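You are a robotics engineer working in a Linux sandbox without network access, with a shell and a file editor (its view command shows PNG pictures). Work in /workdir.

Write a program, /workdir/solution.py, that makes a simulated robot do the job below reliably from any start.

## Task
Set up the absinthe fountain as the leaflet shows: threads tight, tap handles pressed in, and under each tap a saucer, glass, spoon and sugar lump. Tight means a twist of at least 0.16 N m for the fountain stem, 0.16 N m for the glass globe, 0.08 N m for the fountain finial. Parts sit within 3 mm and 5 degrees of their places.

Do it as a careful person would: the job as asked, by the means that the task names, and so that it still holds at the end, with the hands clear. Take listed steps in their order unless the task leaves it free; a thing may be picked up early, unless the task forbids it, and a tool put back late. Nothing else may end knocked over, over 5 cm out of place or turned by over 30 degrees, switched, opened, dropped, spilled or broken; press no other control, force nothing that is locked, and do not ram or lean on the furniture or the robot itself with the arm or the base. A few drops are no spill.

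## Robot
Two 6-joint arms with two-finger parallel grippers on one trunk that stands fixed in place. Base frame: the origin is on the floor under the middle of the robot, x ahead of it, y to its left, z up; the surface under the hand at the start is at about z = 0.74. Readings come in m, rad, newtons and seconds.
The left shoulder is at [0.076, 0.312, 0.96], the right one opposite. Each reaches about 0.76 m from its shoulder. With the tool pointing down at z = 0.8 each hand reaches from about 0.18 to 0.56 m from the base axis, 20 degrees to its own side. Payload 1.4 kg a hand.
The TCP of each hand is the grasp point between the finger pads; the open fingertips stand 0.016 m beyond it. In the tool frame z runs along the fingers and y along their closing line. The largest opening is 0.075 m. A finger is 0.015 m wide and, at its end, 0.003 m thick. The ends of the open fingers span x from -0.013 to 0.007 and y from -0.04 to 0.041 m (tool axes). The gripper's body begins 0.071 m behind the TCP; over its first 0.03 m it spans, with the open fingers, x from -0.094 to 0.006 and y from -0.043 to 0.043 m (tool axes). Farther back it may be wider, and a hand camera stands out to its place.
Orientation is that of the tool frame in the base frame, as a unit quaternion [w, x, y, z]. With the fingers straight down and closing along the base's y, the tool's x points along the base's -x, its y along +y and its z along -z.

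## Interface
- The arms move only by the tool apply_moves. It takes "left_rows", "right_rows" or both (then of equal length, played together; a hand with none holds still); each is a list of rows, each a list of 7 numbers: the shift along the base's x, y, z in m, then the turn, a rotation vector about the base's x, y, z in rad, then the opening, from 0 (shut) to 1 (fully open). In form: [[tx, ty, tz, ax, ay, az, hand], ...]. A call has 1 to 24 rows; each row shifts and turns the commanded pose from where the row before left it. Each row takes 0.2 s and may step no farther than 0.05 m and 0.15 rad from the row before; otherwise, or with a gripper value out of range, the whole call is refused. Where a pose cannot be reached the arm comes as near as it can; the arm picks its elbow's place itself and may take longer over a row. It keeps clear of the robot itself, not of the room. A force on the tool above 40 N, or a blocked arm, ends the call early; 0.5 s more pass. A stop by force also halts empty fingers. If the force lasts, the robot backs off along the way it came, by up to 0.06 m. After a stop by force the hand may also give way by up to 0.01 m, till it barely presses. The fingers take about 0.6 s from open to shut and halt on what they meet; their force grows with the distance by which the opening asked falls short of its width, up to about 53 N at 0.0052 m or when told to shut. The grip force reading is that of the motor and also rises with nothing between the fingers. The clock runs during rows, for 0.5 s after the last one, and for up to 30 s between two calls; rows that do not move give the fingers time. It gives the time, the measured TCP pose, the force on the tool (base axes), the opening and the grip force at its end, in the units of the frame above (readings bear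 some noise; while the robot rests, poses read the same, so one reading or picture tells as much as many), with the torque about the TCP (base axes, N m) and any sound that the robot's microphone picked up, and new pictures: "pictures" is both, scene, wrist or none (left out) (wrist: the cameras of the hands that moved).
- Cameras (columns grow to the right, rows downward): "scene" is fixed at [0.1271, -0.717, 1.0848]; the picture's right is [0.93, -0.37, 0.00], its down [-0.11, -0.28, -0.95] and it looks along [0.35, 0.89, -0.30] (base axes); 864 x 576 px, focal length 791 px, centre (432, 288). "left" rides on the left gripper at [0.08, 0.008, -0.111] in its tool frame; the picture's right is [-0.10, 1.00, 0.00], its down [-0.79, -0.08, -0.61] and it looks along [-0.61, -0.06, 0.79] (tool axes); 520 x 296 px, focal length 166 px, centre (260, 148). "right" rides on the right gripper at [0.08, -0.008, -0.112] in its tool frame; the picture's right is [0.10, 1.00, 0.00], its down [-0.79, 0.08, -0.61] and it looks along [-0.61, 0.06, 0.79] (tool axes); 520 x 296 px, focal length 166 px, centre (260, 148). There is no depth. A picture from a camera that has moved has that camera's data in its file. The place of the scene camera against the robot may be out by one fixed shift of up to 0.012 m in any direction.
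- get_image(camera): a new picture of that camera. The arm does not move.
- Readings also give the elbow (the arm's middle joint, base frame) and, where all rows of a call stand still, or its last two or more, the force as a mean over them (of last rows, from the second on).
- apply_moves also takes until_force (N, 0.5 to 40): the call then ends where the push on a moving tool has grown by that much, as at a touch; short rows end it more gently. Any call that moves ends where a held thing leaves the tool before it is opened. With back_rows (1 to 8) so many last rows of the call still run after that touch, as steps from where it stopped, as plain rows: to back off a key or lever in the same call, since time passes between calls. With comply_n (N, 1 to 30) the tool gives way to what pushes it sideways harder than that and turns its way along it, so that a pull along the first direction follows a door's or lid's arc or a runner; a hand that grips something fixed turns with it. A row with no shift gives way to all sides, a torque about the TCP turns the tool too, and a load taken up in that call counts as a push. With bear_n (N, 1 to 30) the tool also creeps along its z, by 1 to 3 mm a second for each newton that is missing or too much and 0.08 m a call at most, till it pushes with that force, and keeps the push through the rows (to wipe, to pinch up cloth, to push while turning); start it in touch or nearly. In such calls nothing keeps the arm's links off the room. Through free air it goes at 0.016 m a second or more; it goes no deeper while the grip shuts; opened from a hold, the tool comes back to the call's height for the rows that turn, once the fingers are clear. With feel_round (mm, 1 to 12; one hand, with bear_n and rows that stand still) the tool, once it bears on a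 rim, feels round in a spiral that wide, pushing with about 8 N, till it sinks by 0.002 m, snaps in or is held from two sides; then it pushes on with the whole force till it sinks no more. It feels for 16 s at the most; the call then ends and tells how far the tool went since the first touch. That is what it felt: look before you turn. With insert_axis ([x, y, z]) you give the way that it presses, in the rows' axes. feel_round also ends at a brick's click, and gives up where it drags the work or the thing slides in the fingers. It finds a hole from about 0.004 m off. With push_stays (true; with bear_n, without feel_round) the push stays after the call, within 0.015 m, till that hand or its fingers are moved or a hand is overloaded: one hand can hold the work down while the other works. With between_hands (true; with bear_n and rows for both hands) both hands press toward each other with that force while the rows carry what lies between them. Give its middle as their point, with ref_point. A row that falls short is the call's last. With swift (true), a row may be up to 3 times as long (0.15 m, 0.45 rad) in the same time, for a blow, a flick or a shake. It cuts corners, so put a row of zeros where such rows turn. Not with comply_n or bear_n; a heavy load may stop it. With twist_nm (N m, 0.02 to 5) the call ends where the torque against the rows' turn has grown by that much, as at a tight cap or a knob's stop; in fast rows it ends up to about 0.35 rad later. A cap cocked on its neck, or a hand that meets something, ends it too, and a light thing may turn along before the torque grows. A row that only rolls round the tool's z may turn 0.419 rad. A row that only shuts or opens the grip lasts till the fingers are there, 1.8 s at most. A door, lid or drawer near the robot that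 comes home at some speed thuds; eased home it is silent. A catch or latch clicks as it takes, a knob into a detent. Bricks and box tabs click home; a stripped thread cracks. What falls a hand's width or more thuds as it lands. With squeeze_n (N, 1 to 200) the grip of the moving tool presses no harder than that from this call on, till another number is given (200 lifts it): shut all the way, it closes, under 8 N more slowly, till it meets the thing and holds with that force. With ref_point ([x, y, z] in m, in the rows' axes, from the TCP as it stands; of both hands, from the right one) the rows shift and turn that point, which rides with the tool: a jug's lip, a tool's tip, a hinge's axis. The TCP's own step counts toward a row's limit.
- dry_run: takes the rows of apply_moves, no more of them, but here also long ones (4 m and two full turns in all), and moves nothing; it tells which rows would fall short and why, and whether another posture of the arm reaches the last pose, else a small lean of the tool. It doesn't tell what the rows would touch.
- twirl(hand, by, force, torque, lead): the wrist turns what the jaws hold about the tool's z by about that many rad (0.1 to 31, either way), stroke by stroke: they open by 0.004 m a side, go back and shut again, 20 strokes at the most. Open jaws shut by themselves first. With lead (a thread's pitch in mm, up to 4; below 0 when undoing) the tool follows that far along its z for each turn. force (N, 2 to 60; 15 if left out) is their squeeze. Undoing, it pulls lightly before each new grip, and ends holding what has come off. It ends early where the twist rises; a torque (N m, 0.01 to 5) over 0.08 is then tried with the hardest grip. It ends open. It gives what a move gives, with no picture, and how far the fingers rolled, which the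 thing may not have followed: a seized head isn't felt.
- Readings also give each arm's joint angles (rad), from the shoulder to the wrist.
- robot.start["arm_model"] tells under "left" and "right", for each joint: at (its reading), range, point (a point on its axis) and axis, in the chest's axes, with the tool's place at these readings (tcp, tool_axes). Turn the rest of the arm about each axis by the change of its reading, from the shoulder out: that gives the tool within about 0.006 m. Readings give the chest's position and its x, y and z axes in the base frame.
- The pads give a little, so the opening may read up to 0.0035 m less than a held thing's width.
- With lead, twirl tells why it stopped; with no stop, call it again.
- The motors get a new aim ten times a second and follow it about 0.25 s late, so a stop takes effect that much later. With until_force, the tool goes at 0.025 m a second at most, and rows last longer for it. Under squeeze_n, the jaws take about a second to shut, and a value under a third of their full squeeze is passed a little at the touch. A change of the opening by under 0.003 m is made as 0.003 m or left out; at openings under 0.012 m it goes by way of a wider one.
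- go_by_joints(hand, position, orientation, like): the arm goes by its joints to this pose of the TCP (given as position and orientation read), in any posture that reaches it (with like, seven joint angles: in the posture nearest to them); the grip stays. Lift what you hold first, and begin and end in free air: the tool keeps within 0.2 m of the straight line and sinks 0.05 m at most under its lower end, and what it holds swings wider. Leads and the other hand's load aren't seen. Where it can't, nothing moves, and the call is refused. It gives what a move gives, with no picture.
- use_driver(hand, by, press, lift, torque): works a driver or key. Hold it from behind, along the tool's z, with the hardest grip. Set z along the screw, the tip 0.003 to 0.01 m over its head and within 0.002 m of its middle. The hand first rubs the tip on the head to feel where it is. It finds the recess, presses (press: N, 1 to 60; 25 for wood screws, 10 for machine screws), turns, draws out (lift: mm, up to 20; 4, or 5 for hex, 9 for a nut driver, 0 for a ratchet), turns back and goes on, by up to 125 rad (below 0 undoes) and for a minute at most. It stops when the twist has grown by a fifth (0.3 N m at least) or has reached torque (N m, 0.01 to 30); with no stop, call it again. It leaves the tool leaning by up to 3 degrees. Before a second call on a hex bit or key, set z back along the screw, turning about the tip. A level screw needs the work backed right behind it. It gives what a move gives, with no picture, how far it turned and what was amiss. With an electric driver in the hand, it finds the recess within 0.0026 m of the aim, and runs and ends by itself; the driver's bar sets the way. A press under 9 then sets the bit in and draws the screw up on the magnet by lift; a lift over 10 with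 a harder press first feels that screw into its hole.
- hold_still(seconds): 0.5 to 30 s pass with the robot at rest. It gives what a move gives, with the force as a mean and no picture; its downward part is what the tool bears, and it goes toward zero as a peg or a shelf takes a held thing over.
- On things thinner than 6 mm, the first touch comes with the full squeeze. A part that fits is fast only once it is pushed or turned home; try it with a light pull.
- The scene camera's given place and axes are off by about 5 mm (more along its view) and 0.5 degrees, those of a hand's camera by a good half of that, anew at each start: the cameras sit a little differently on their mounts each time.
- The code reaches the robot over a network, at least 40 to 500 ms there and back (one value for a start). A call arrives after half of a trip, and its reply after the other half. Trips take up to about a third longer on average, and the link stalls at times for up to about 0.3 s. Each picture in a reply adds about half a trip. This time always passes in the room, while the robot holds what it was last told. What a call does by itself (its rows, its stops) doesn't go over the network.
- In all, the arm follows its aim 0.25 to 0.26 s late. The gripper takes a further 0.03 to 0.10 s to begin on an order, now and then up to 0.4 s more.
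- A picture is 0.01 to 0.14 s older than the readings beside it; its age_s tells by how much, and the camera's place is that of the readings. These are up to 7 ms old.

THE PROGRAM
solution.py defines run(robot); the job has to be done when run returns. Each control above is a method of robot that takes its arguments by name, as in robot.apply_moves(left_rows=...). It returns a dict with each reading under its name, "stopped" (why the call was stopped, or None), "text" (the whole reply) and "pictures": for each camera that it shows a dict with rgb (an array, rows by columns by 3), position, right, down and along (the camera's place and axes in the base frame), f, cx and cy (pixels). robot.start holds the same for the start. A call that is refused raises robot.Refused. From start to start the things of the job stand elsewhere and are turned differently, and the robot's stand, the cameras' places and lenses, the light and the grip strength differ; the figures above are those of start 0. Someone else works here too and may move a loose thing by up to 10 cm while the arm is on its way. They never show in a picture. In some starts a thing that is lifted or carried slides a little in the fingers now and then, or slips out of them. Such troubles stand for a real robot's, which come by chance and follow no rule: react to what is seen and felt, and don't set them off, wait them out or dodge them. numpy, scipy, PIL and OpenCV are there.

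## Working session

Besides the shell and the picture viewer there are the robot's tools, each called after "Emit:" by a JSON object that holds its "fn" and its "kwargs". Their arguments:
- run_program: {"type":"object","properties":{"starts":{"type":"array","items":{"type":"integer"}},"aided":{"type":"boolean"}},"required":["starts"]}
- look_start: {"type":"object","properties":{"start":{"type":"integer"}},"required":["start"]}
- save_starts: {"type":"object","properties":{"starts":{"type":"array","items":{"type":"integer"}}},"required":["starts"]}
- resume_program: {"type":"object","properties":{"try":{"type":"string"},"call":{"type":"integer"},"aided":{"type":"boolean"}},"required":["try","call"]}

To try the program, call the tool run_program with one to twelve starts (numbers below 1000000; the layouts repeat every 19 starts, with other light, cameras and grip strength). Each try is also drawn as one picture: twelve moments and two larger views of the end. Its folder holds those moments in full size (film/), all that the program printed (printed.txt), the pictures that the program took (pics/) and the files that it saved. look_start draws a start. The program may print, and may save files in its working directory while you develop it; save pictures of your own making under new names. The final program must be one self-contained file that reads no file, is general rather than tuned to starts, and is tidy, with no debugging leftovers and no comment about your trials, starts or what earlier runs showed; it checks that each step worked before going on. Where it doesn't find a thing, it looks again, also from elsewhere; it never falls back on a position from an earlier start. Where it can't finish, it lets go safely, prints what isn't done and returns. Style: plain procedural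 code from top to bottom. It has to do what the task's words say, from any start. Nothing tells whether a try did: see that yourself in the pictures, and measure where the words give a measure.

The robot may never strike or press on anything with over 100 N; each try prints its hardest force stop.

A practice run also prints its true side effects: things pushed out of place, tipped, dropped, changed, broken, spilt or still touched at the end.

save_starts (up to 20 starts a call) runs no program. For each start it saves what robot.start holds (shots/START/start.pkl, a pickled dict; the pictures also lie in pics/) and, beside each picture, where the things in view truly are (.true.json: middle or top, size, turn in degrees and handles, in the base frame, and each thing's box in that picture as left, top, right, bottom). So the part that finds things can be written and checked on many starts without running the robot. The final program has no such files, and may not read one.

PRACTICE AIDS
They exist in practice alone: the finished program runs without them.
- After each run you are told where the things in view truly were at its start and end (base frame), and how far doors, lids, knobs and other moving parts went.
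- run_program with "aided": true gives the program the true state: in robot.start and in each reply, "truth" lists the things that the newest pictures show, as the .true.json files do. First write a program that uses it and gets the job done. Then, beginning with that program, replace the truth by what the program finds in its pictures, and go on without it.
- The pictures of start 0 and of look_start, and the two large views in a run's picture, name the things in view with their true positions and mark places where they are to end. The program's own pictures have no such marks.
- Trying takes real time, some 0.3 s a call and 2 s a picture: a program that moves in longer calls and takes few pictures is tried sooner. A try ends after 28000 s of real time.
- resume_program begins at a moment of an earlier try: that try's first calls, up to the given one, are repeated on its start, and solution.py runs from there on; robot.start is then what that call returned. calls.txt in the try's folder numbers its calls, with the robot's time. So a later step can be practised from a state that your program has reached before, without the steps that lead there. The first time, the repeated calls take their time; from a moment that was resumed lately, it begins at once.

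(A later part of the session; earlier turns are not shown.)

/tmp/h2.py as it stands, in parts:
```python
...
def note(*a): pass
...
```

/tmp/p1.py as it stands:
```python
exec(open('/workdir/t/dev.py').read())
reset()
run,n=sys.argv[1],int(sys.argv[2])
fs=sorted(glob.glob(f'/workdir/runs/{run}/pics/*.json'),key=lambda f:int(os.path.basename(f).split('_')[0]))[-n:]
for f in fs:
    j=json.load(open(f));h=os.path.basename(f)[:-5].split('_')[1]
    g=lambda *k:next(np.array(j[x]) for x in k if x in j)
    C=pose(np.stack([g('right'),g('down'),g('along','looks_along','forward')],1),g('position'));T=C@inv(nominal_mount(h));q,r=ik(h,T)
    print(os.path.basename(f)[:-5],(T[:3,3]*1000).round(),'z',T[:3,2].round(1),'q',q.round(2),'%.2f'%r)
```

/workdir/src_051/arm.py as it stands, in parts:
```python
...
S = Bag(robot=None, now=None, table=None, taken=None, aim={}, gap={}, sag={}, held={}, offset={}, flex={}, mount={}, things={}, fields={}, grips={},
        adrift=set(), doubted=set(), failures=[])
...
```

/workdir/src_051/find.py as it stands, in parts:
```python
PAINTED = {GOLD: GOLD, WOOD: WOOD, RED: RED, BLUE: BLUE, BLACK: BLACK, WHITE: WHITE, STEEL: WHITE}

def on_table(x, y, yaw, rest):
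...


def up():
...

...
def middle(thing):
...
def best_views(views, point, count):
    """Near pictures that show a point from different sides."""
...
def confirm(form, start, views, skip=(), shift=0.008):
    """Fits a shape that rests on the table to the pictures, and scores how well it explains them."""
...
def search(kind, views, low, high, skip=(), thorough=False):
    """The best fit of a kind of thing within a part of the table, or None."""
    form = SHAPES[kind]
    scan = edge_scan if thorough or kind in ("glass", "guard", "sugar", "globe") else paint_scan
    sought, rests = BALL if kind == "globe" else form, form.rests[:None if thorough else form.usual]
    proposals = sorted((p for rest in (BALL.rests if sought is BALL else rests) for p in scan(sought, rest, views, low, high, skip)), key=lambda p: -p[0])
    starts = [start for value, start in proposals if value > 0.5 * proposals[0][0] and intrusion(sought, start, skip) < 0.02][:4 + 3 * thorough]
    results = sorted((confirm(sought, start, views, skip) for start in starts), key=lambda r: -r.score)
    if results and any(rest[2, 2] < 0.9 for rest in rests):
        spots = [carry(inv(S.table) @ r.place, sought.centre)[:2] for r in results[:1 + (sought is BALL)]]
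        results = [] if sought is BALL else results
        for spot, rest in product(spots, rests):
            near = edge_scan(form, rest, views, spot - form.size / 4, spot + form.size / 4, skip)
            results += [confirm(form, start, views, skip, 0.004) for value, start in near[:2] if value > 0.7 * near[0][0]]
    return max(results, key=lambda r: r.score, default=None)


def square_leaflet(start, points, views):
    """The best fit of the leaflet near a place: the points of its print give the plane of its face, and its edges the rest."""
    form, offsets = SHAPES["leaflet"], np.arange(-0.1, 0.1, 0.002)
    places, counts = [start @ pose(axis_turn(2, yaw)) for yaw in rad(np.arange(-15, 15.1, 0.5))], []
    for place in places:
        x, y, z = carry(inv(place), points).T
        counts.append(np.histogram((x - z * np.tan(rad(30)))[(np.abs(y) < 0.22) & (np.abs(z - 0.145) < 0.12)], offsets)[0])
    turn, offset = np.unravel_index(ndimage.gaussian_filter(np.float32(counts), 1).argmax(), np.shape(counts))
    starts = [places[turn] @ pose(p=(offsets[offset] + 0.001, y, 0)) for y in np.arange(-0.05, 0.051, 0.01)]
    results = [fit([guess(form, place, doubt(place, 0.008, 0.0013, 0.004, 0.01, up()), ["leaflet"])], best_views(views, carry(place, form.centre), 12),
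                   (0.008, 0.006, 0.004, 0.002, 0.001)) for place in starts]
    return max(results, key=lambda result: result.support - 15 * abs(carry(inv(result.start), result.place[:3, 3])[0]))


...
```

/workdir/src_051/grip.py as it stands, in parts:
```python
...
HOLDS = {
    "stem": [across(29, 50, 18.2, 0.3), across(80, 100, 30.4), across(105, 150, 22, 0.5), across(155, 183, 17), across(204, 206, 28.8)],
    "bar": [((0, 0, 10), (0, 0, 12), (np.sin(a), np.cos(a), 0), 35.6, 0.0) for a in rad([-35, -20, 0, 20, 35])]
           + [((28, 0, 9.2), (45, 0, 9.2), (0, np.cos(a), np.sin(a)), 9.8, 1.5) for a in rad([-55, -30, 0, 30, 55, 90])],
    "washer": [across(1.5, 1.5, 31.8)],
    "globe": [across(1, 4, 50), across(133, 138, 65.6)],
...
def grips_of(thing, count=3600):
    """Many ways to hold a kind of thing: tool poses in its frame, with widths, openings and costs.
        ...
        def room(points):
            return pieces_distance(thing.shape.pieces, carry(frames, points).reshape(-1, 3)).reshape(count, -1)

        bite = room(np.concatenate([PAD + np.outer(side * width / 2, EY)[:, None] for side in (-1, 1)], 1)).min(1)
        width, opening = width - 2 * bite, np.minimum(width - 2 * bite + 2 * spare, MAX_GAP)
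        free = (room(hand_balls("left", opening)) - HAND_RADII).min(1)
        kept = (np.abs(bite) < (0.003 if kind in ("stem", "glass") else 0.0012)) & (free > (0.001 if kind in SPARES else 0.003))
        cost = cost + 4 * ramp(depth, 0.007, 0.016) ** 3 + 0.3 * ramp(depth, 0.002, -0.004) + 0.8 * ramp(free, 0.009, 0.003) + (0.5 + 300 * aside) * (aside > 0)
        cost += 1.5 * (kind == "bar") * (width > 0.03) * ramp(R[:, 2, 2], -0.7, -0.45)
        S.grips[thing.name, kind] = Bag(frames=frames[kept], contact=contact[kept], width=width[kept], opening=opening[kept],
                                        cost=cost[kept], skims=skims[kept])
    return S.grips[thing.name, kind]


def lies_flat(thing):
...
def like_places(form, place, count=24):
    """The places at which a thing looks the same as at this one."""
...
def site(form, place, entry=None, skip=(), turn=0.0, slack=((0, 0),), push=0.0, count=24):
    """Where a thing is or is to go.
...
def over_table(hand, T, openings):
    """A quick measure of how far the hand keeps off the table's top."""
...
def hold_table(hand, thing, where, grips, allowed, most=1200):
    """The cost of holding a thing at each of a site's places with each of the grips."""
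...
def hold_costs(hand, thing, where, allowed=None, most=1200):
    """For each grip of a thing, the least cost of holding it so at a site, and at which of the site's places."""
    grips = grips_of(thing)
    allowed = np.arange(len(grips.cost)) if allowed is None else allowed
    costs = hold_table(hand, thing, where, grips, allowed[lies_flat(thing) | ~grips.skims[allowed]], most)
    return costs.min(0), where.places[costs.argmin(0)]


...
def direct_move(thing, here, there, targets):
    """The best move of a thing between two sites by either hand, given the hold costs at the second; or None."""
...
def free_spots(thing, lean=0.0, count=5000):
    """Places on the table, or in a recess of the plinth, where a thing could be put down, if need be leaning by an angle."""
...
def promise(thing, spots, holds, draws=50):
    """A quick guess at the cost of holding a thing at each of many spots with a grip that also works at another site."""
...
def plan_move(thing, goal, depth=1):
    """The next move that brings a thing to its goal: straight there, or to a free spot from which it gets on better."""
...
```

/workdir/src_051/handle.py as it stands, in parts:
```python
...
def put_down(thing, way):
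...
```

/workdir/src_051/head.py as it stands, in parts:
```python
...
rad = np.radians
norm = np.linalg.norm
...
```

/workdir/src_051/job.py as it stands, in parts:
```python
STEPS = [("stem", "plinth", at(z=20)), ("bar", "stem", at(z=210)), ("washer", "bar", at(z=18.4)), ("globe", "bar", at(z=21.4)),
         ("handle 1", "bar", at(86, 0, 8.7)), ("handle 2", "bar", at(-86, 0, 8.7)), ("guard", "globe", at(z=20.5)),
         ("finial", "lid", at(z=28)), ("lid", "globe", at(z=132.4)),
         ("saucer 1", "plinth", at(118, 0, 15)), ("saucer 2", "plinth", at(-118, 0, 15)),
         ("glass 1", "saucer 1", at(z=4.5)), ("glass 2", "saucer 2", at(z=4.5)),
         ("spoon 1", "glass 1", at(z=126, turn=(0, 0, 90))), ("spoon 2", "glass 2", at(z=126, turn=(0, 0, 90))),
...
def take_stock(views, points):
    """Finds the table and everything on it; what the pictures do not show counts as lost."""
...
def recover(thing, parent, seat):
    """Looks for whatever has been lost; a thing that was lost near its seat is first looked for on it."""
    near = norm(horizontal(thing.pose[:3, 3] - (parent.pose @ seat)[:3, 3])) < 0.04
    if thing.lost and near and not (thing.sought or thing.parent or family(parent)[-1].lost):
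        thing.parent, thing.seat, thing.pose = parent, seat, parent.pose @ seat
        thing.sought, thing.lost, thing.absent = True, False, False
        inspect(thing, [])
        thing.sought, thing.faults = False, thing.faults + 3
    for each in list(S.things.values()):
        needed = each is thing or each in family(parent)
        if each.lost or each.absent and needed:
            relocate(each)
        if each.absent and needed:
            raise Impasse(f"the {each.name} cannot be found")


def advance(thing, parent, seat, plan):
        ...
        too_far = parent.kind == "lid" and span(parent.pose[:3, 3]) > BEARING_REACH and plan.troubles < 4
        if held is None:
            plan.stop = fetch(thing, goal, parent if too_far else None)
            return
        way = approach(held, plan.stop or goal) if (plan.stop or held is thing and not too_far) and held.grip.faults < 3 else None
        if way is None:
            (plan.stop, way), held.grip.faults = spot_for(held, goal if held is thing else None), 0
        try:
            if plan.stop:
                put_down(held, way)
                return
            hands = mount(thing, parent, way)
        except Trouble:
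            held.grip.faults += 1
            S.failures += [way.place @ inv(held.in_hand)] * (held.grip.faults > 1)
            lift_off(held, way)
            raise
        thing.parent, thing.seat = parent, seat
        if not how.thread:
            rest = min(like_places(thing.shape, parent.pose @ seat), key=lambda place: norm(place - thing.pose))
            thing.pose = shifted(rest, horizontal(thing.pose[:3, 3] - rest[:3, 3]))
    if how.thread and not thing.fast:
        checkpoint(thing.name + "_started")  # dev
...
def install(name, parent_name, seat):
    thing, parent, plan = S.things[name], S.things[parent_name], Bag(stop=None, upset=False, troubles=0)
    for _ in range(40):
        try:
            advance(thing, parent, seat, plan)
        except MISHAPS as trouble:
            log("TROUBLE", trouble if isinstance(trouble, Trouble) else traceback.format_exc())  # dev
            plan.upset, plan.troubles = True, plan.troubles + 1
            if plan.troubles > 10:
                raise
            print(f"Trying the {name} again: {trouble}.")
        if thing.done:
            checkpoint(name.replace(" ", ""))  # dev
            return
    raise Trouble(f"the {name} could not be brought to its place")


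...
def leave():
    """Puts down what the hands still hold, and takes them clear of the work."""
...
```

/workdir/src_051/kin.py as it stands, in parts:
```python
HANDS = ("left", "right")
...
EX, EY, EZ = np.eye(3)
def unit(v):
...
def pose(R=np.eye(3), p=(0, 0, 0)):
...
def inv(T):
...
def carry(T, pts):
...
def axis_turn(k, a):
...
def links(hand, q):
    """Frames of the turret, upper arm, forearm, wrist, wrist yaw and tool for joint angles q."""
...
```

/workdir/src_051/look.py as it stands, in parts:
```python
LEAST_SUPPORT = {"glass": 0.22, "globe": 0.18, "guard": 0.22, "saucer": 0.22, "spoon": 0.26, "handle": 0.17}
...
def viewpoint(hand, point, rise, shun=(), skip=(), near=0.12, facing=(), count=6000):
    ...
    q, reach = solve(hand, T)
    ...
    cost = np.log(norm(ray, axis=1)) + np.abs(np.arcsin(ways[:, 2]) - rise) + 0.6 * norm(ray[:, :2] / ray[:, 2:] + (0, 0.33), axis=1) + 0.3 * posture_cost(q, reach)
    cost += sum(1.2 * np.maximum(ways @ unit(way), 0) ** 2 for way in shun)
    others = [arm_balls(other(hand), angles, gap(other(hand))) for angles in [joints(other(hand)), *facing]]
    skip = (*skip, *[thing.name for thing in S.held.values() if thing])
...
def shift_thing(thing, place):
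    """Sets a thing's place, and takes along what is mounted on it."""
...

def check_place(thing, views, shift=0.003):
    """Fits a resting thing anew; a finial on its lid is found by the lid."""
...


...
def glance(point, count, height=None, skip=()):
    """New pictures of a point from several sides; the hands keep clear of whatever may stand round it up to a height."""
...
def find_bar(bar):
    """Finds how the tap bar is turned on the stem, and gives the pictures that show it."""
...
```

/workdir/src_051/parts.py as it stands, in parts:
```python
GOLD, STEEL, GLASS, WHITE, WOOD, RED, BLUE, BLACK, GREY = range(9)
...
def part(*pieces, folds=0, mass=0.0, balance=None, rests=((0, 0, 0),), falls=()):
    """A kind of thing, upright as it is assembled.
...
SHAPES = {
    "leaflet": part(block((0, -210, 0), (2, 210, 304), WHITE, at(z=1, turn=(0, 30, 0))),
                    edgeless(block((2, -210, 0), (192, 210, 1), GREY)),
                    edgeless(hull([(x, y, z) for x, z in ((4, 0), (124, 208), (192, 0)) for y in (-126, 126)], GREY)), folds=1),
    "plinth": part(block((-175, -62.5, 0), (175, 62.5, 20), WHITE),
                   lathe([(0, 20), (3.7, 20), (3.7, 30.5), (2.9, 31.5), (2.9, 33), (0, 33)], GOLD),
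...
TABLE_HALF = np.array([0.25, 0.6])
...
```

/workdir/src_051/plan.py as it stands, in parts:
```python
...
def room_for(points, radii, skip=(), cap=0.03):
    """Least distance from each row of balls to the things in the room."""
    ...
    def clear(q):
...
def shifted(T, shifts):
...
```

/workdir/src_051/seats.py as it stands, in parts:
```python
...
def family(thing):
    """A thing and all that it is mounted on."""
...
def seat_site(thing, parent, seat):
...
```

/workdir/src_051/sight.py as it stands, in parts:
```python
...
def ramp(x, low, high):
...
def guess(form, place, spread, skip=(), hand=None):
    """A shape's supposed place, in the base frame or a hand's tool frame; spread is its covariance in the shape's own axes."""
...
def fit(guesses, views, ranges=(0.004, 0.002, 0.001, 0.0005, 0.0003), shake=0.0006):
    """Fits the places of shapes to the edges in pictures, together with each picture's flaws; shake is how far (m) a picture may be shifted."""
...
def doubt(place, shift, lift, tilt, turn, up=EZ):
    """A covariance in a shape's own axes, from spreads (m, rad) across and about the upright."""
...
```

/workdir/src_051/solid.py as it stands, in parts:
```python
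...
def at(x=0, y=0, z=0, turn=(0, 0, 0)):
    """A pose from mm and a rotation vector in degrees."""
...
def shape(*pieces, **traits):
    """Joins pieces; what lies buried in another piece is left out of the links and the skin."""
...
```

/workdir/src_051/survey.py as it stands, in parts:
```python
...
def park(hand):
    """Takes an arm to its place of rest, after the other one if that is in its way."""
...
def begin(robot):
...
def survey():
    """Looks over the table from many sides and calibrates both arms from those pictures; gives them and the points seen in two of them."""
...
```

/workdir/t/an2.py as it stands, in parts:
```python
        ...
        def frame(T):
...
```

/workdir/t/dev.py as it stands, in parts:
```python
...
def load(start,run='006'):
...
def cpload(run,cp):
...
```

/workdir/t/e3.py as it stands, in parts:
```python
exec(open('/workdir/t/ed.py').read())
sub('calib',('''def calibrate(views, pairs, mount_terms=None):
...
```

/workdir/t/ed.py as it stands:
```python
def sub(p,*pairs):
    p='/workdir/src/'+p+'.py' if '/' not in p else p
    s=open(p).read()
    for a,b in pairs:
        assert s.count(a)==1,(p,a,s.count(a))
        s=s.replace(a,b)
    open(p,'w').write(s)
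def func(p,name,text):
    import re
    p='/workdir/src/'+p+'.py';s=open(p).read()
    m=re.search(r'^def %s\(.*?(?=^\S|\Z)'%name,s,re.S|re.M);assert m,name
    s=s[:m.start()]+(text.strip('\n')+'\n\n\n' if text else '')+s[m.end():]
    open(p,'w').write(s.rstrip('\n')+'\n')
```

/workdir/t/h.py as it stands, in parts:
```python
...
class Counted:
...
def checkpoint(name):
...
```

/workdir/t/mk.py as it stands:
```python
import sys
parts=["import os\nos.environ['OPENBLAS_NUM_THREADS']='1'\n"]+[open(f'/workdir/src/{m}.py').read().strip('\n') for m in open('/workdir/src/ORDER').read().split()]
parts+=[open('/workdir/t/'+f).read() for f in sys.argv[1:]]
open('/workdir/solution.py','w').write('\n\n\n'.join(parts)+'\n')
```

```bash
cd /workdir; awk '$1>=2305 && $1<=2400 {printf "%s:%.0f ", $1, $2-p} {p=$2}' runs/051_start96/calls.txt; echo; python3 /tmp/p1.py 051_start96 200 | head -66 | cut -c1-52 | paste - - - ; cat > /tmp/s2.py <<'E'
exec(open('/workdir/t/dev.py').read())
for d in sorted(glob.glob('/workdir/runs/050_start*/cp_spoon2.pkl'))[:12]:
    run=d.split('/')[-2];cpload(run,'spoon2');S.grips={}
    thing=S.things['sugar 1'];parent=S.things['spoon 1']
    goal=seat_site(thing,parent,at(z=2))
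    T={h:hold_costs(h,thing,goal) for h in HANDS}
    spots=free_spots(thing);a=promise(thing,spots,T)
    g=grips_of(thing);ok=np.isfinite(T['right'][0])|np.isfinite(T['left'][0])
    print(run,{h:int(np.isfinite(T[h][0]).sum()) for h in HANDS},len(spots),np.isfinite(a).sum(),np.percentile(np.degrees(np.arcsin(-g.frames[ok,2,2])),[5,50,95]).round(),len(g.cost))
E
python3 /tmp/s2.py
```

```text
2305:2 2306:1 2307:0 2308:3 2309:1 2310:0 2311:2 2312:1 2313:2 2314:2 2315:1 2316:0 2317:14 2318:1 2319:0 2320:2 2321:1 2322:0 2323:1 2324:2 2325:0 2326:1 2327:1 2328:3 2329:2 2330:1 2331:0 2332:3 2333:1 2334:0 2335:2 2336:1 2337:2 2338:2 2339:1 2340:0 2341:7 2342:1 2343:0 2344:2 2345:1 2346:0 2347:1 2348:2 2349:0 2350:1 2351:1 2352:1 2353:1 2354:1 2355:2 2356:2 2357:1 2358:0 2359:4 2360:1 2361:0 2362:2 2363:1 2364:2 2365:1 2366:0 2367:20 2368:1 2369:0 2370:2 2371:1 2372:0 2373:1 2374:2 2375:1 2376:1 2377:0 2378:2 2379:2 2380:1 2381:0 2382:2 2383:1 2384:0 2385:2 2386:1 2387:2 2388:2 2389:1 2390:0 2391:19 2392:4 2393:4 2394:1 2395:0 2396:1 2397:2 2398:1 2399:0 2400:1 
1951_left [664. 557. 832.] z [ 0.6  0.7 -0.4] q [-0.	1955_left [439. 831. 831.] z [ 1.  -0.   0.1] q [-1.	1958_left [514. 692. 906.] z [ 0.7  0.7 -0.4] q [-0.
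1961_left [546. 723. 844.] z [ 0.7  0.7 -0.4] q [-0.	1966_left [582. 764. 823.] z [ 0.7  0.7 -0.4] q [-0.	1972_left [584. 766. 853.] z [ 0.7  0.7 -0.4] q [-0.
1978_right [382. 198. 937.] z [ 0.4  0.8 -0.5] q [ 1	1979_left [490. 351. 867.] z [ 0.9 -0.  -0.4] q [-0.	1987_right [382. 198. 937.] z [ 0.4  0.8 -0.5] q [ 1
1988_left [494. 352. 856.] z [ 0.9  0.  -0.4] q [-0.	1996_right [376. 185. 873.] z [ 0.6  0.6 -0.6] q [ 1	1999_right [368. 233. 900.] z [ 0.6  0.6 -0.6] q [1.
2000_left [494. 352. 839.] z [ 0.9  0.  -0.4] q [-0.	2007_left [440. 353. 855.] z [ 0.9  0.  -0.4] q [-0.	2009_right [368. 233. 899.] z [ 0.6  0.6 -0.6] q [1.
2012_left [436. 389. 903.] z [ 0.9 -0.2 -0.3] q [-0.	2015_left [550. 450. 832.] z [-0.  -0.1 -1. ] q [-0.	2019_left [528. 477. 882.] z [ 0.6 -0.3 -0.7] q [-0.
2024_left [393. 355. 927.] z [ 0.9 -0.  -0.4] q [-0.	2028_left [436. 352. 858.] z [ 0.9 -0.  -0.4] q [-0.	2032_left [486. 352. 840.] z [ 0.9 -0.  -0.4] q [-0.
2041_left [493. 352. 870.] z [ 0.9 -0.  -0.3] q [-0.	2046_right [367. 181. 884.] z [ 0.1  0.9 -0.5] q [ 0	2047_left [492. 351. 867.] z [ 0.9 -0.  -0.4] q [-0.
2051_right [367. 181. 884.] z [ 0.1  0.9 -0.5] q [ 0	2052_left [492. 349. 857.] z [ 0.9 -0.  -0.4] q [-0.	2062_right [383. 229. 882.] z [ 0.4  0.8 -0.5] q [ 1
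2065_right [295. 219. 942.] z [ 0.5  0.5 -0.7] q [1.	2066_left [492. 348. 841.] z [ 0.9 -0.  -0.4] q [-0.	2079_left [438. 348. 857.] z [ 0.9 -0.  -0.4] q [-0.
2081_right [294. 219. 943.] z [ 0.5  0.5 -0.7] q [1.	2085_left [502. 447. 819.] z [ 0.6 -0.3 -0.8] q [-0.	2088_left [374. 367. 854.] z [-0.   0.3 -0.9] q [-0.
2092_left [530. 452. 837.] z [ 0.   0.1 -1. ] q [-0.	2098_left [395. 331. 926.] z [ 0.9  0.1 -0.4] q [-0.	2101_left [437. 336. 856.] z [ 0.9  0.1 -0.4] q [-0.
2106_left [487. 347. 837.] z [ 0.9  0.2 -0.4] q [-0.	2113_left [492. 348. 865.] z [ 0.9  0.2 -0.3] q [-0.	2118_right [339. 217. 901.] z [ 0.6  0.7 -0.5] q [ 1
2119_left [492. 350. 864.] z [ 0.9 -0.  -0.4] q [-0.	2128_right [339. 217. 901.] z [ 0.6  0.7 -0.5] q [ 1	2129_left [493. 351. 855.] z [ 0.9 -0.  -0.4] q [-0.
2141_right [386. 206. 889.] z [ 0.5  0.8 -0.3] q [ 1	2145_right [354. 213. 851.] z [ 0.4  0.1 -0.9] q [1.	2146_left [491. 349. 839.] z [ 0.9 -0.  -0.4] q [-0.
2153_left [433. 350. 849.] z [ 0.9 -0.  -0.4] q [-0.	2155_right [354. 213. 851.] z [ 0.4  0.1 -0.9] q [1.	2158_left [457. 433. 810.] z [ 0.7 -0.4 -0.7] q [-0.
2161_left [581. 433. 910.] z [ 0.3 -0.2 -0.9] q [-0.	2165_left [395. 384. 842.] z [ 0.3  0.1 -0.9] q [-0.	2170_left [408. 525. 877.] z [ 0.6 -0.  -0.8] q [-0.
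2173_left [441. 527. 791.] z [ 0.6 -0.  -0.8] q [-0.	2179_left [439. 526. 758.] z [ 0.6 -0.  -0.8] q [-0.	2185_left [440. 526. 792.] z [ 0.6 -0.  -0.8] q [-0.
2191_right [511.  44. 966.] z [ 0.4  0.8 -0.4] q [ 0	2192_left [437. 118. 905.] z [ 0.6 -0.  -0.8] q [0.5	2197_right [511.  44. 965.] z [ 0.4  0.8 -0.4] q [ 0
2198_left [435. 119. 899.] z [ 0.6 -0.  -0.8] q [0.5	2207_right [515.  74. 970.] z [ 0.1  1.  -0.2] q [ 0	2210_right [494.  64. 973.] z [-0.3  0.9 -0.4] q [ 0
2211_left [436. 118. 895.] z [ 0.6 -0.  -0.8] q [0.5	2220_left [423. 116. 921.] z [ 0.6 -0.  -0.8] q [0.5	2222_right [494.  64. 974.] z [-0.3  0.9 -0.4] q [ 0
2225_left [432. 103. 937.] z [ 0.6 -0.5 -0.6] q [ 0.	2228_left [432. 117. 948.] z [ 0.5  0.4 -0.8] q [0.6	2231_left [442. 131. 925.] z [ 1.   0.1 -0.2] q [ 0.
050_start80 {'left': 119, 'right': 220} 1000 506 [ 3. 25. 52.] 3600
050_start81 {'left': 71, 'right': 275} 1000 530 [-1. 23. 47.] 3600
050_start82 {'left': 125, 'right': 281} 1000 687 [ 3. 30. 70.] 3600
050_start83 {'left': 147, 'right': 256} 1000 509 [ 3. 25. 50.] 3600
050_start84 {'left': 114, 'right': 299} 1000 604 [-2. 28. 66.] 3600
050_start86 {'left': 88, 'right': 218} 1000 675 [ 1. 25. 61.] 3600
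050_start87 {'left': 82, 'right': 204} 1000 417 [-0. 27. 51.] 3600
050_start89 {'left': 108, 'right': 225} 1000 751 [ 6. 34. 70.] 3600
050_start90 {'left': 101, 'right': 247} 1000 802 [ 7. 32. 72.] 3600
050_start91 {'left': 131, 'right': 287} 1000 684 [-2. 31. 69.] 3600Traceback (most recent call last):
  File "/tmp/p1.py", line 9, in <module>
    print(os.path.basename(f)[:-5],(T[:3,3]*1000).round(),'z',T[:3,2].round(1),'q',q.round(2),'%.2f'%r)
    ~~~~~^^^^^^^^^^^^^^^^^^^^^^^^^^^^^^^^^^^^^^^^^^^^^^^^^^^^^^^^^^^^^^^^^^^^^^^^^^^^^^^^^^^^^^^^^^^^^^
BrokenPipeError: [Errno 32] Broken pipe
```

```bash
cd /workdir; cat > /tmp/s1.py <<'E'
exec(open('/workdir/t/dev.py').read())
def setup():
    cpload('052_start96','stock')
    S.grips={}
    for n,p,seat in STEPS[:-2]:
        t=S.things[n];t.parent=S.things[p];t.seat=seat;t.pose=t.parent.pose@seat
def test(label):
    thing=S.things['sugar 1'];parent=S.things['spoon 1']
    goal=seat_site(thing,parent,at(z=2))
    T={h:hold_costs(h,thing,goal) for h in HANDS}
    spots=free_spots(thing);a=promise(thing,spots,T)
    g=grips_of(thing);ok=np.isfinite(T['right'][0])|np.isfinite(T['left'][0])
    here=site(thing.shape,thing.pose,count=36)
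    m=direct_move(thing,here,goal,T)
    print(label,{h:int(np.isfinite(T[h][0]).sum()) for h in HANDS},np.isfinite(a).sum(),np.percentile(np.degrees(np.arcsin(-g.frames[ok,2,2])),[5,50,95]).round() if ok.any() else 0,m and m.cost)
for d in ((0,0,0),(0,0,.01),(0,0,.02),(.015,0,0),(0,.015,0)):
    setup();shift_thing(S.things['glass 1'],shifted(S.things['glass 1'].pose,np.array(d)));test(d)
for d in ((-.03,0,0),(-.06,0,0)):
    setup();shift_thing(S.things['leaflet'],shifted(S.things['leaflet'].pose,np.array(d)));test(('leaflet',d))
for dz in (.001,.002,.003,.005):
    setup();S.things['glass 1'].pose=shifted(S.things['glass 1'].pose,dz*EZ);test(('glass only',dz))
E
python3 /tmp/s1.py; sed -n '/^def send/,/^def follow/p' src/arm.py
```

```text
(0, 0, 0) {'left': 91, 'right': 277} 492 [ 1. 23. 49.] 3.0701268523305734
(0, 0, 0.01) {'left': 103, 'right': 217} 518 [ 2. 27. 48.] 3.2279275018508224
(0, 0, 0.02) {'left': 102, 'right': 227} 518 [ 3. 26. 47.] 3.071307648234371
(0.015, 0, 0) {'left': 28, 'right': 247} 0 [-1. 22. 45.] 6.792751579132554
(0, 0.015, 0) {'left': 72, 'right': 275} 520 [-1. 20. 42.] 3.698808510669393
('leaflet', (-0.03, 0, 0)) {'left': 85, 'right': 294} 505 [ 3. 27. 49.] 3.1084433158768676
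('leaflet', (-0.06, 0, 0)) {'left': 103, 'right': 227} 465 [ 6. 27. 49.] 3.0463177779811654
('glass only', 0.001) {'left': 86, 'right': 287} 487 [ 0. 23. 48.] 3.0780256740747625
('glass only', 0.002) {'left': 86, 'right': 287} 512 [ 3. 26. 49.] 3.046704283544924
('glass only', 0.003) {'left': 89, 'right': 290} 492 [ 1. 23. 48.] 3.3006007120721073
('glass only', 0.005) {'left': 76, 'right': 214} 480 [10. 28. 49.] 3.21407046837725
def send(hand, aims, gaps=None, **options):
    """Plays a list of joint commands, one for each row; tells why it stopped early, if it did."""
    gaps = S.gap[hand] if gaps is None else np.asarray(gaps, float)
    rows, T = rows_to(hand, np.atleast_2d(aims), gaps)
    call("apply_moves", **{hand + "_rows": rows}, pictures="none", **options)
    S.aim[hand], S.gap[hand] = T, float(np.ravel(gaps)[-1])
    stopped, held = S.now["stopped"] or "fell short" * ("short" in S.now["text"]), S.held[hand]
    if stopped:
        q, hanging = read_joints(hand), np.clip(-S.now[hand + "_force"][2] / (9.81 * held.shape.mass), 0, 1) if held else 0
        S.aim[hand], S.sag[hand] = fk(hand, q - hanging * load_torque(hand, q) / STIFFNESS), np.zeros(6)
        S.adrift.add(hand)
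    if S.taken and S.taken.kind == "handle" and S.now["text"].rfind("snap") != S.now["text"].rfind("pop"):
        S.taken.fast = S.now["text"].rfind("snap") > S.now["text"].rfind("pop")
    if held and ("left the tool" in stopped or gap(hand) < min(0.4 * held.grip.width, 0.004)):
        lose(held, "slipped out of the fingers")
    return stopped


def find_aim(hand):
    """A stop resets an arm's command; in free air that command can be told from where the arm hangs."""
    if hand in S.adrift and norm(held_back(hand, np.zeros(3))) > 0.006:
        q = read_joints(hand)
        log("  aim found", held_back(hand, np.zeros(3)) * 1000)  # dev
        S.aim[hand] = fk(hand, q - load_torque(hand, q) / STIFFNESS)


def held_back(hand, point):
    """How far a point on the tool is kept from where the command and the load would put it."""
    q = read_joints(hand)
    return jacobian(hand, q, carry(fk(hand, q), point))[3:] @ (aimed(hand) + load_torque(hand, q) / STIFFNESS - q)


def aimed(hand):
    return ik(hand, S.aim[hand])[0]


def follow(hand, path, speed=1.0, push=0.0, point=None):
```

```bash
cd /workdir; cat > /tmp/s3.py <<'E'
exec(open('/workdir/t/dev.py').read())
for f in sorted(glob.glob('/workdir/runs/0[45]*/cp_spoon2.pkl'))[-40:]:
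    d=pickle.load(open(f,'rb'));T={n:t['pose'] for n,t in d['things'].items()};P=T['plinth'];I=inv(P)
    loc=lambda n,p=(0,0,0):carry(I@T[n],np.array(p,float))*1000
    print(f[14:25],'stem',loc('stem')[:2].round(),'tap1',loc('bar',(.118,0,0)).round(),'lid',loc('lid').round(),'sp1',loc('spoon 1').round(),'sp2',loc('spoon 2').round())
E
python3 /tmp/s3.py | sed 's/\. / /g;s/\.\]/]/g;s/  */ /g'; sed -i '/^for d in ((0,0,0)/,$d' /tmp/s1.py; cat >> /tmp/s1.py <<'E'
for d in ((.005,0,0),(.01,0,0),(.02,0,0),(.025,0,0)):
    setup();shift_thing(S.things['glass 1'],shifted(S.things['glass 1'].pose,np.array(d)));test(d)
    thing=S.things['sugar 1'];t0=time.time();goal=seat_site(thing,S.things['spoon 1'],at(z=2));m=plan_move(thing,goal);print('   ',m and (m.hand,m.cost,m.site is goal,len(m.onward)),time.time()-t0)
E
python3 /tmp/s1.py
```

```text
043_start55 stem [0 2] tap1 [119 3 230] lid [ 1 1 384] sp1 [117 -1 147] sp2 [-119 -1 147]
043_start69 stem [1 0] tap1 [120 2 231] lid [ 3 2 383] sp1 [116 -4 147] sp2 [-119 -1 147]
044_start39 stem [-1 2] tap1 [118 3 231] lid [ -0 -0 386] sp1 [116 1 145] sp2 [-121 2 146]
044_start40 stem [-1 0] tap1 [120 2 230] lid [ 0 1 382] sp1 [116 1 145] sp2 [-118 -0 146]
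044_start41 stem [-2 -0] tap1 [119 1 229] lid [ -1 1 382] sp1 [117 -2 147] sp2 [-120 1 148]
044_start43 stem [2 0] tap1 [117 -6 230] lid [ -1 -8 385] sp1 [120 0 147] sp2 [-116 -1 148]
044_start44 stem [ 0 -0] tap1 [117 2 230] lid [ -1 1 382] sp1 [119 1 149] sp2 [-119 -1 149]
044_start45 stem [1 2] tap1 [119 3 230] lid [ 2 0 383] sp1 [119 2 146] sp2 [-117 -1 147]
044_start46 stem [-2 -0] tap1 [116 3 230] lid [ -1 2 384] sp1 [116 0 148] sp2 [-118 -0 148]
044_start51 stem [-0 1] tap1 [118 3 232] lid [ -2 1 383] sp1 [117 1 146] sp2 [-119 -1 147]
044_start52 stem [1 2] tap1 [117 1 230] lid [ 1 1 381] sp1 [118 -2 148] sp2 [-116 1 146]
044_start68 stem [-2 0] tap1 [116 -1 230] lid [ -2 -4 384] sp1 [118 0 147] sp2 [-115 -4 149]
047_start38 stem [0 0] tap1 [120 -1 231] lid [ 3 -3 386] sp1 [119 3 145] sp2 [-118 -1 148]
047_start56 stem [-3 2] tap1 [118 5 231] lid [ -2 3 386] sp1 [118 -2 147] sp2 [-122 1 147]
047_start57 stem [-1 -1] tap1 [117 1 231] lid [ -3 -4 385] sp1 [116 2 146] sp2 [-119 -2 148]
047_start58 stem [-0 1] tap1 [118 3 230] lid [ 2 -2 385] sp1 [119 -0 149] sp2 [-115 1 148]
047_start59 stem [ 2 -0] tap1 [120 1 230] lid [ 4 -1 383] sp1 [118 -1 146] sp2 [-118 1 147]
047_start60 stem [-0 -2] tap1 [119 0 230] lid [ 0 -10 388] sp1 [119 0 146] sp2 [-116 0 148]
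047_start62 stem [ 2 -0] tap1 [121 0 230] lid [ 4 -1 383] sp1 [117 0 146] sp2 [-119 2 146]
047_start63 stem [1 1] tap1 [118 3 231] lid [ 1 2 385] sp1 [118 -1 147] sp2 [-117 -0 148]
047_start64 stem [1 1] tap1 [119 -7 230] lid [ -1 -7 382] sp1 [116 -1 148] sp2 [-119 -4 150]
049_start65 stem [ 1 -2] tap1 [120 -4 231] lid [ 2 -0 384] sp1 [120 1 147] sp2 [-118 2 147]
049_start67 stem [1 0] tap1 [118 2 230] lid [ 1 1 385] sp1 [117 -1 147] sp2 [-118 -3 149]
049_start71 stem [-1 -0] tap1 [118 1 230] lid [ -2 2 382] sp1 [120 2 147] sp2 [-117 3 147]
049_start72 stem [-1 1] tap1 [118 3 230] lid [ -1 4 383] sp1 [115 -1 149] sp2 [-120 -4 147]
049_start73 stem [1 1] tap1 [120 2 231] lid [ 1 1 384] sp1 [117 -3 148] sp2 [-121 -2 147]
049_start74 stem [1 3] tap1 [120 5 230] lid [ 1 2 385] sp1 [118 -3 148] sp2 [-118 -4 148]
049_start76 stem [ 1 -0] tap1 [118 1 231] lid [ 0 -1 384] sp1 [118 1 146] sp2 [-117 -1 145]
049_start77 stem [ 0 -0] tap1 [117 2 231] lid [ -0 -3 385] sp1 [117 -2 147] sp2 [-116 -2 148]
049_start79 stem [ 1 -2] tap1 [117 1 230] lid [ -0 1 383] sp1 [117 1 146] sp2 [-120 0 146]
050_start80 stem [0 1] tap1 [114 3 229] lid [ -2 2 383] sp1 [116 2 147] sp2 [-121 1 147]
050_start81 stem [3 1] tap1 [116 2 230] lid [ -1 2 383] sp1 [116 -2 146] sp2 [-120 0 147]
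050_start82 stem [-1 1] tap1 [118 6 231] lid [ -2 2 384] sp1 [119 2 146] sp2 [-117 -1 147]
050_start83 stem [-0 1] tap1 [119 2 230] lid [ -2 2 383] sp1 [123 -1 148] sp2 [-118 0 148]
050_start84 stem [-1 -1] tap1 [117 -1 230] lid [ 1 -4 385] sp1 [118 -2 148] sp2 [-117 -1 148]
050_start86 stem [-1 1] tap1 [116 3 229] lid [ 0 3 382] sp1 [117 0 147] sp2 [-117 -4 148]
050_start87 stem [1 1] tap1 [118 3 230] lid [ 1 -0 385] sp1 [117 -1 147] sp2 [-118 0 147]
050_start89 stem [-1 3] tap1 [117 3 230] lid [ -1 4 387] sp1 [117 -0 147] sp2 [-117 -2 150]
050_start90 stem [ 1 -0] tap1 [118 -0 230] lid [ -1 2 382] sp1 [120 0 146] sp2 [-115 -3 150]
050_start91 stem [-1 2] tap1 [117 2 230] lid [ -3 1 383] sp1 [117 1 147] sp2 [-121 -0 146]
(0.005, 0, 0) {'left': 77, 'right': 271} 448 [-1. 19. 42.] 5.077845922650433
    ('right', np.float64(5.077845922650433), True, 0) 2.0130019187927246
(0.01, 0, 0) {'left': 43, 'right': 228} 0 [-1. 19. 41.] 6.0000525069488475
    ('right', np.float64(5.5000525069488475), True, 0) 2.44720196723938
(0.02, 0, 0) {'left': 26, 'right': 248} 0 [-3. 16. 35.] 6.783521877990036
    ('right', np.float64(6.783521877990036), True, 0) 2.2279627323150635
(0.025, 0, 0) {'left': 17, 'right': 206} 0 [-4. 14. 33.] 7.693680292774696
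    ('right', np.float64(7.693680292774696), True, 0) 2.5447306632995605
```

```bash
cd /workdir; cat > /tmp/e1.py <<'E'
exec(open('/workdir/t/ed.py').read())
sub('grip',('''        cost += 1.5 * (kind == "bar") * (width > 0.03) * ramp(R[:, 2, 2], -0.7, -0.45)
''','''        cost += 1.5 * (kind == "bar") * (width > 0.03) * ramp(R[:, 2, 2], -0.7, -0.45) + 6 * (kind == "sugar") * ramp(R[:, 2, 2], -0.6, -0.45)
'''))
sub('find',('''PAINTED = {GOLD''','''COLOURLESS = ("glass", "guard", "sugar", "globe")
PAINTED = {GOLD'''),
('''kind in ("glass", "guard", "sugar", "globe") else paint_scan''','''kind in COLOURLESS else paint_scan'''),
('''def square_leaflet(''','''def propped_rests(form):
    """Ways for a dropped shape to lie on something low, or to lean on something with one end."""
    steps, rests = 5 if form.size > 0.1 else int(form.size > 0.04), []
    for rest, tilt, height in product(form.rests[:4], rad(13) * np.arange(-steps, steps + 1), (0, 0.018)):
        length, width, tall = np.ptp(carry(rest, form.skin), axis=0)
        turned = pose(axis_turn(int(length > width), tilt) @ rest[:3, :3])
        low = carry(turned, form.links[:, 0])[:, 2].min()
        if (tall < 1.5 * max(length, width) or abs(tilt) < 0.3) if tilt else height:
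            rests.append(pose(p=np.r_[-carry(turned, form.centre)[:2], height - low]) @ turned)
    return rests


def search_propped(kind, views, low, high, skip):
    """The best fit of a kind of thing that rests on or against other things within a part of the table, or None."""
    form, scan, results = SHAPES[kind], edge_scan if kind in COLOURLESS else paint_scan, []

    def touches(place, slack):
        return abs(room_for(carry(place, form.skin), 0.0, (*skip, "room"))) < slack

    proposals = sorted((p for rest in propped_rests(form) for p in scan(form, rest, views, low, high, skip)), key=lambda p: -p[0])
    for start in islice((start for _, start in proposals if touches(start, 0.02)), 12):
        near = best_views(views, carry(start, form.centre), 8)
        rough = fit([guess(form, start, doubt(start, 0.01, 0.01, 0.12, 0.2, up()), skip)], near, (0.012, 0.01, 0.008, 0.006, 0.004, 0.003))
        results.append(confirm(form, rough.place, views, skip, 0.004))
    return max((result for result in results if touches(result.place, 0.008)), key=lambda result: result.score, default=None)


def square_leaflet('''))
sub('look',('''    cost += sum(1.2 * np.maximum(ways @ unit(way), 0) ** 2 for way in shun)
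''','''    cost += sum(1.2 * np.maximum(ways @ unit(way), 0) ** 2 for way in shun) + 2 * ramp(np.minimum(reach, np.abs(q[:, 4]) / 2), 0.2, 0.05)
'''),
('''def check_place(thing, views, shift=0.003):''','''def rejoin(thing):
    """Sets all that is mounted on a thing back on its seats, since small errors of sight add up from part to part."""
    for child in [t for t in S.things.values() if t.parent is thing]:
        child.pose = shifted(thing.pose @ child.seat, child.off - thing.off)
        rejoin(child)


def check_place(thing, views, shift=0.003):'''))
func('look','relocate','''def sighting(thing, views, low, high, skip, spot=None):
    """The best fit of a lost thing within a part of the table, or None; round a spot it may also lie on or lean against other things."""
    least = 1.3 * LEAST_SUPPORT.get(thing.kind, 0.22)
    results = (search(thing.kind, views, low, high, skip, thorough) for thorough in (False, True))
    best = next((result for result in results if result and result.score > least), None)
    if spot is not None and (best is None or thing.misses > 1 and best.score < 1.5 * least):
        propped = search_propped(thing.kind, views, np.maximum(low, spot - 0.2), np.minimum(high, spot + 0.2), skip)
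        propped and note("propped %.2f" % propped.score, thing, propped, best_views(views, carry(propped.start, thing.shape.centre), 8))  # dev
        best = propped if propped and propped.score > 1.25 * (best.score if best else least) else best
    S.fields.clear()
    return best


def relocate(thing):
    """Looks for a lost thing round its last place, and then farther and farther off."""
    spot, views, thing.sought = np.clip(carry(inv(S.table), middle(thing))[:2], -TABLE_HALF - 0.02, TABLE_HALF + 0.02), [], False
    members = [t.name for t in S.things.values() if family(t)[-1] is thing]
    for hand in HANDS:
        if not S.held[hand]:
            park(hand)
    for reach in (0.12, 0.25, 1.3)[min(thing.misses // 2, 2):]:
        low, high = np.clip([spot - reach, spot + reach], -TABLE_HALF - 0.02, TABLE_HALF + 0.02)
        xs, ys = (np.linspace(a, b, 2 * int(np.ceil((b - a) / 0.26)) + 1)[1::2] for a, b in zip(low, high))
        for y, x in product(ys, xs):
            views += glance(carry(S.table, np.array([x, y, 0.02])), 4 if reach < 0.2 else 2, min(2 * thing.shape.size, 0.15) - 0.02, members)
        result = sighting(thing, views, low, high, members, spot if reach > 0.2 and thing.kind in HOLDS else None)
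        if result:
            note("found %.2f" % result.score, thing, result, best_views(views, carry(result.start, thing.shape.centre), 8))  # dev
            shift_thing(thing, min(like_places(thing.shape, result.place), key=lambda place: norm(place - thing.pose)))
            thing.lost, thing.absent, thing.misses = False, False, thing.misses + 1
            if "bar" in members[1:]:
                find_bar(S.things["bar"])
            return
    thing.lost, thing.absent = False, True
''')
sub('job',('''            if plan.stop:
                put_down(held, way)
                return
''','''            if plan.stop:
                put_down(held, way)
                plan.stops += 1
                if plan.stops == 2 and parent.kind in ("glass", "spoon"):
                    rejoin(S.things["plinth"])
                return
'''),('Bag(stop=None, upset=False, troubles=0)','Bag(stop=None, stops=0, upset=False, troubles=0)'))
E
python3 /tmp/e1.py; grep -n "Q_LOW\s*=\|Q_HIGH\s*=\|Q_LOW, Q_HIGH\s*=" src/*.py; sed -n '/^def survey/,$p' src/survey.py; grep -n "def begin" -A16 src/*.py | cut -d- -f3-
cat > t/x31.py <<'E'
def main(robot):
    begin(Counted(robot))
    for hand in HANDS: S.adrift.add(hand)
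    take_stock(*survey())
    stem=S.things['stem'];stem.lost=True;stem.absent=False;stem.misses=2;stem.pose=S.things['plinth'].pose@at(z=20)
    checkpoint("stock")
    relocate(stem)
    checkpoint("found")
    install(*STEPS[0])
    leave()
E
sed -i '/^for d in ((.005/,$d' /tmp/s1.py; cat >> /tmp/s1.py <<'E'
for d in ((0,0,0),(.01,0,0),(.02,0,0)):
  for n in '12':
    setup();shift_thing(S.things['glass '+n],shifted(S.things['glass '+n].pose,np.array(d)))
    if n=='1': test(d)
    thing=S.things['sugar '+n];t0=time.time();goal=seat_site(thing,S.things['spoon '+n],at(z=2));m=plan_move(thing,goal);print('   ',n,m and (m.hand,round(m.cost,1),m.site is goal,len(m.onward),np.degrees(np.arcsin(-(m.onward or [m])[0].grip.frame[2,2])).round()),round(time.time()-t0))
print({k:len(propped_rests(SHAPES[k])) for k in HOLDS})
E
python3 /tmp/s1.py; sed -n '150,175p' runs/051_start92/calls.txt | tr '\n' ' '
```

```text
src/kin.py:4:Q_LOW = np.array([-2.583, -1.535, 0.035, -1.535, 0.035, -2.059])
src/kin.py:5:Q_HIGH = np.array([3.019, 2.059, 3.054, 1.535, 3.106, 2.059])
def survey():
    """Looks over the table from many sides and calibrates both arms from those pictures; gives them and the points seen in two of them."""
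    views = []
    park("right")
    for hand in HANDS:
        for k, (x, y, z, *angles) in enumerate(SURVEY[hand]):
            S.gap[hand] = MAX_GAP * (k % 2)
            travel(hand, solve(hand, pose(aim(*rad(angles)), (x, y, z)))[0], 1.05, 0.012)
            send(hand, [aimed(hand)] * 2)
            views.append(snap(hand))
            describe(views[-1])
        park(hand)
    return views, calibrate(views, match_views(views))
src/survey.py:33:def begin(robot):
    S.robot, S.now, S.things, S.fields, S.adrift = robot, robot.start, {}, {}, set()
    for hand in HANDS:
        S.offset[hand], S.flex[hand], S.mount[hand] = np.zeros(6), USUAL_FLEX.copy(), nominal_mount(hand)
        S.held[hand], S.sag[hand], S.gap[hand], S.aim[hand] = None, np.zeros(6), gap(hand), fk(hand, read_joints(hand))
    add_thing("table", shape(block((150, -1500, 0), (1500, 1500, 1000 * TABLE_Z), GREY)), np.eye(4))
    add_thing("unknown", shape(block((200, -1500, 700), (1500, 1500, 885), GREY), block((560, -1500, 700), (1500, 1500, 1020), GREY)), np.eye(4))


def survey():
    """Looks over the table from many sides and calibrates both arms from those pictures; gives them and the points seen in two of them."""
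    views = []
    park("right")
    for hand in HANDS:
        for k, (x, y, z, *angles) in enumerate(SURVEY[hand]):
            S.gap[hand] = MAX_GAP * (k % 2)
            travel(hand, solve(hand, pose(aim(*rad(angles)), (x, y, z)))[0], 1.05, 0.012)
(0, 0, 0) {'left': 3, 'right': 248} 491 [ 3. 27. 50.] 3.0701268523305734
    1 ('right', np.float64(3.1), True, 0, np.float64(45.0)) 2
    2 ('right', np.float64(1.6), False, 1, np.float64(73.0)) 5
(0.01, 0, 0) {'left': 0, 'right': 237} 505 [-1. 23. 42.] 7.332842938935703
    1 ('right', np.float64(5.8), True, 0, np.float64(37.0)) 3
    2 ('right', np.float64(1.8), False, 1, np.float64(70.0)) 5
(0.02, 0, 0) {'left': 0, 'right': 194} 464 [-2. 19. 36.] None
    1 ('right', np.float64(1.7), False, 0, np.float64(80.0)) 6
    2 ('right', np.float64(1.6), False, 1, np.float64(66.0)) 4
{'stem': 26, 'bar': 84, 'washer': 2, 'globe': 84, 'handle': 3, 'guard': 10, 'lid': 10, 'crowned lid': 10, 'finial': 2, 'saucer': 10, 'glass': 15, 'spoon': 10, 'sugar': 2}
150 319.4 s apply_moves 151 319.7 s get_image 152 324.4 s apply_moves 153 325.4 s apply_moves 154 325.7 s get_image 155 330.1 s apply_moves 156 331.1 s apply_moves 157 331.4 s get_image 158 336.1 s apply_moves 159 337.1 s apply_moves 160 337.4 s get_image 161 342.0 s apply_moves 162 343.0 s apply_moves 163 343.3 s get_image 164 347.0 s apply_moves 165 348.0 s apply_moves 166 348.3 s get_image 167 351.3 s apply_moves 168 352.3 s apply_moves 169 352.6 s get_image 170 385.4 s apply_moves 171 386.4 s apply_moves 172 386.7 s get_image 173 390.6 s apply_moves 174 391.6 s apply_moves 175 391.9 s get_image 
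```

```bash
cd /workdir; sed -i '/^for d in ((0,0,0),(.01/,$d' /tmp/s1.py; cp /tmp/s1.py /tmp/s4.py; cat >> /tmp/s4.py <<'E'
for d,n in (((0,0,0),'1'),((.015,0,0),'1'),((0,0,0),'2')):
    setup();shift_thing(S.things['glass '+n],shifted(S.things['glass '+n].pose,np.array(d)))
    thing=S.things['sugar '+n];goal=seat_site(thing,S.things['spoon '+n],at(z=2));g=grips_of(thing)
    steep=np.nonzero(g.frames[:,2,2]<-.5)[0]
    for h in HANDS:
        t0=time.time();C=hold_table(h,thing,goal,g,steep,most=100000);p,k=np.nonzero(np.isfinite(C));T=goal.places[p]@g.frames[k]
        yaw=(np.round(np.degrees(np.arctan2(T[:,1,2],T[:,0,2]))/90)%4).astype(int);pitch=np.degrees(np.arcsin(-g.frames[k,2,2]));cam=T[:,2,0]>0
        print(n,d,h,len(g.cost),len(steep),'%.1fs'%(time.time()-t0),[(int(y),bool(c),int(m.sum()),int(pitch[m].max()),round(float(C[p,k][m].min()),1)) for y in range(4) for c in (0,1) for m in [(yaw==y)&(cam==c)] if m.any()])
    ok=np.zeros(len(g.cost),bool);T=on_table(0,-.3,0,thing.shape.rests[1])@g.frames;ok=over_table('right',T,g.opening)>0;pitch=np.degrees(np.arcsin(-g.frames[:,2,2]));cam=g.frames[:,2,0]>0
print('table: min pitch cam up',pitch[ok&cam].min(),'down',pitch[ok&~cam].min())
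E
python3 /tmp/s4.py
```

```text
1 (0, 0, 0) left 3600 1177 3.0s [(0, False, 21, 35, 3.9), (1, True, 1, 74, 5.7)]
1 (0, 0, 0) right 3600 1177 0.5s [(0, False, 21, 35, 4.0), (1, False, 150, 52, 0.9)]
1 (0.015, 0, 0) left 3600 1215 2.7s []
1 (0.015, 0, 0) right 3600 1215 0.5s [(1, False, 153, 49, 2.6)]
2 (0, 0, 0) left 3600 1195 3.4s [(0, False, 17, 36, 3.7), (3, True, 159, 76, 2.1)]
2 (0, 0, 0) right 3600 1195 0.0s []
table: min pitch cam up 47.360532382255656 down 35.22918830366477
```

```bash
cd /workdir; cat > /tmp/e2.py <<'E'
exec(open('/workdir/t/ed.py').read())
sub('grip',('''allowed[lies_flat(thing) | ~grips.skims[allowed]], most)''','''allowed[lies_flat(thing) | ~grips.skims[allowed]], most * (3 if thing.kind == "sugar" else 1))'''))
E
python3 /tmp/e2.py; cp /tmp/s1.py /tmp/s5.py; cat >> /tmp/s5.py <<'E'
for d,n in (((0,0,0),'1'),((0,0,0),'2'),((.01,0,0),'1'),((-.01,0,0),'1'),((.02,0,0),'1'),((.02,0,0),'1r')):
    setup();shift_thing(S.things['glass '+n[0]],shifted(S.things['glass '+n[0]].pose,np.array(d)))
    if n[1:]: rejoin(S.things['plinth'])
    n=n[0]
    thing=S.things['sugar '+n];t0=time.time();goal=seat_site(thing,S.things['spoon '+n],at(z=2));m=plan_move(thing,goal);print('   ',d,n,m and (m.hand,round(m.cost,1),m.site is goal,len(m.onward),np.degrees(np.arcsin(-(m.onward or [m])[0].grip.frame[2,2])).round()),round(time.time()-t0))
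E
python3 /tmp/s5.py; python3 t/mk.py h.py x31.py
```

```text
    (0, 0, 0) 1 ('right', np.float64(3.1), True, 0, np.float64(45.0)) 5
    (0, 0, 0) 2 ('right', np.float64(1.8), False, 1, np.float64(66.0)) 6
    (0.01, 0, 0) 1 ('right', np.float64(5.9), True, 0, np.float64(40.0)) 4
    (-0.01, 0, 0) 1 ('right', np.float64(5.8), True, 0, np.float64(37.0)) 4
    (0.02, 0, 0) 1 ('right', np.float64(12.0), True, 0, np.float64(36.0)) 8
    (0.02, 0, 0) 1 ('right', np.float64(2.9), True, 0, np.float64(37.0)) 4
```

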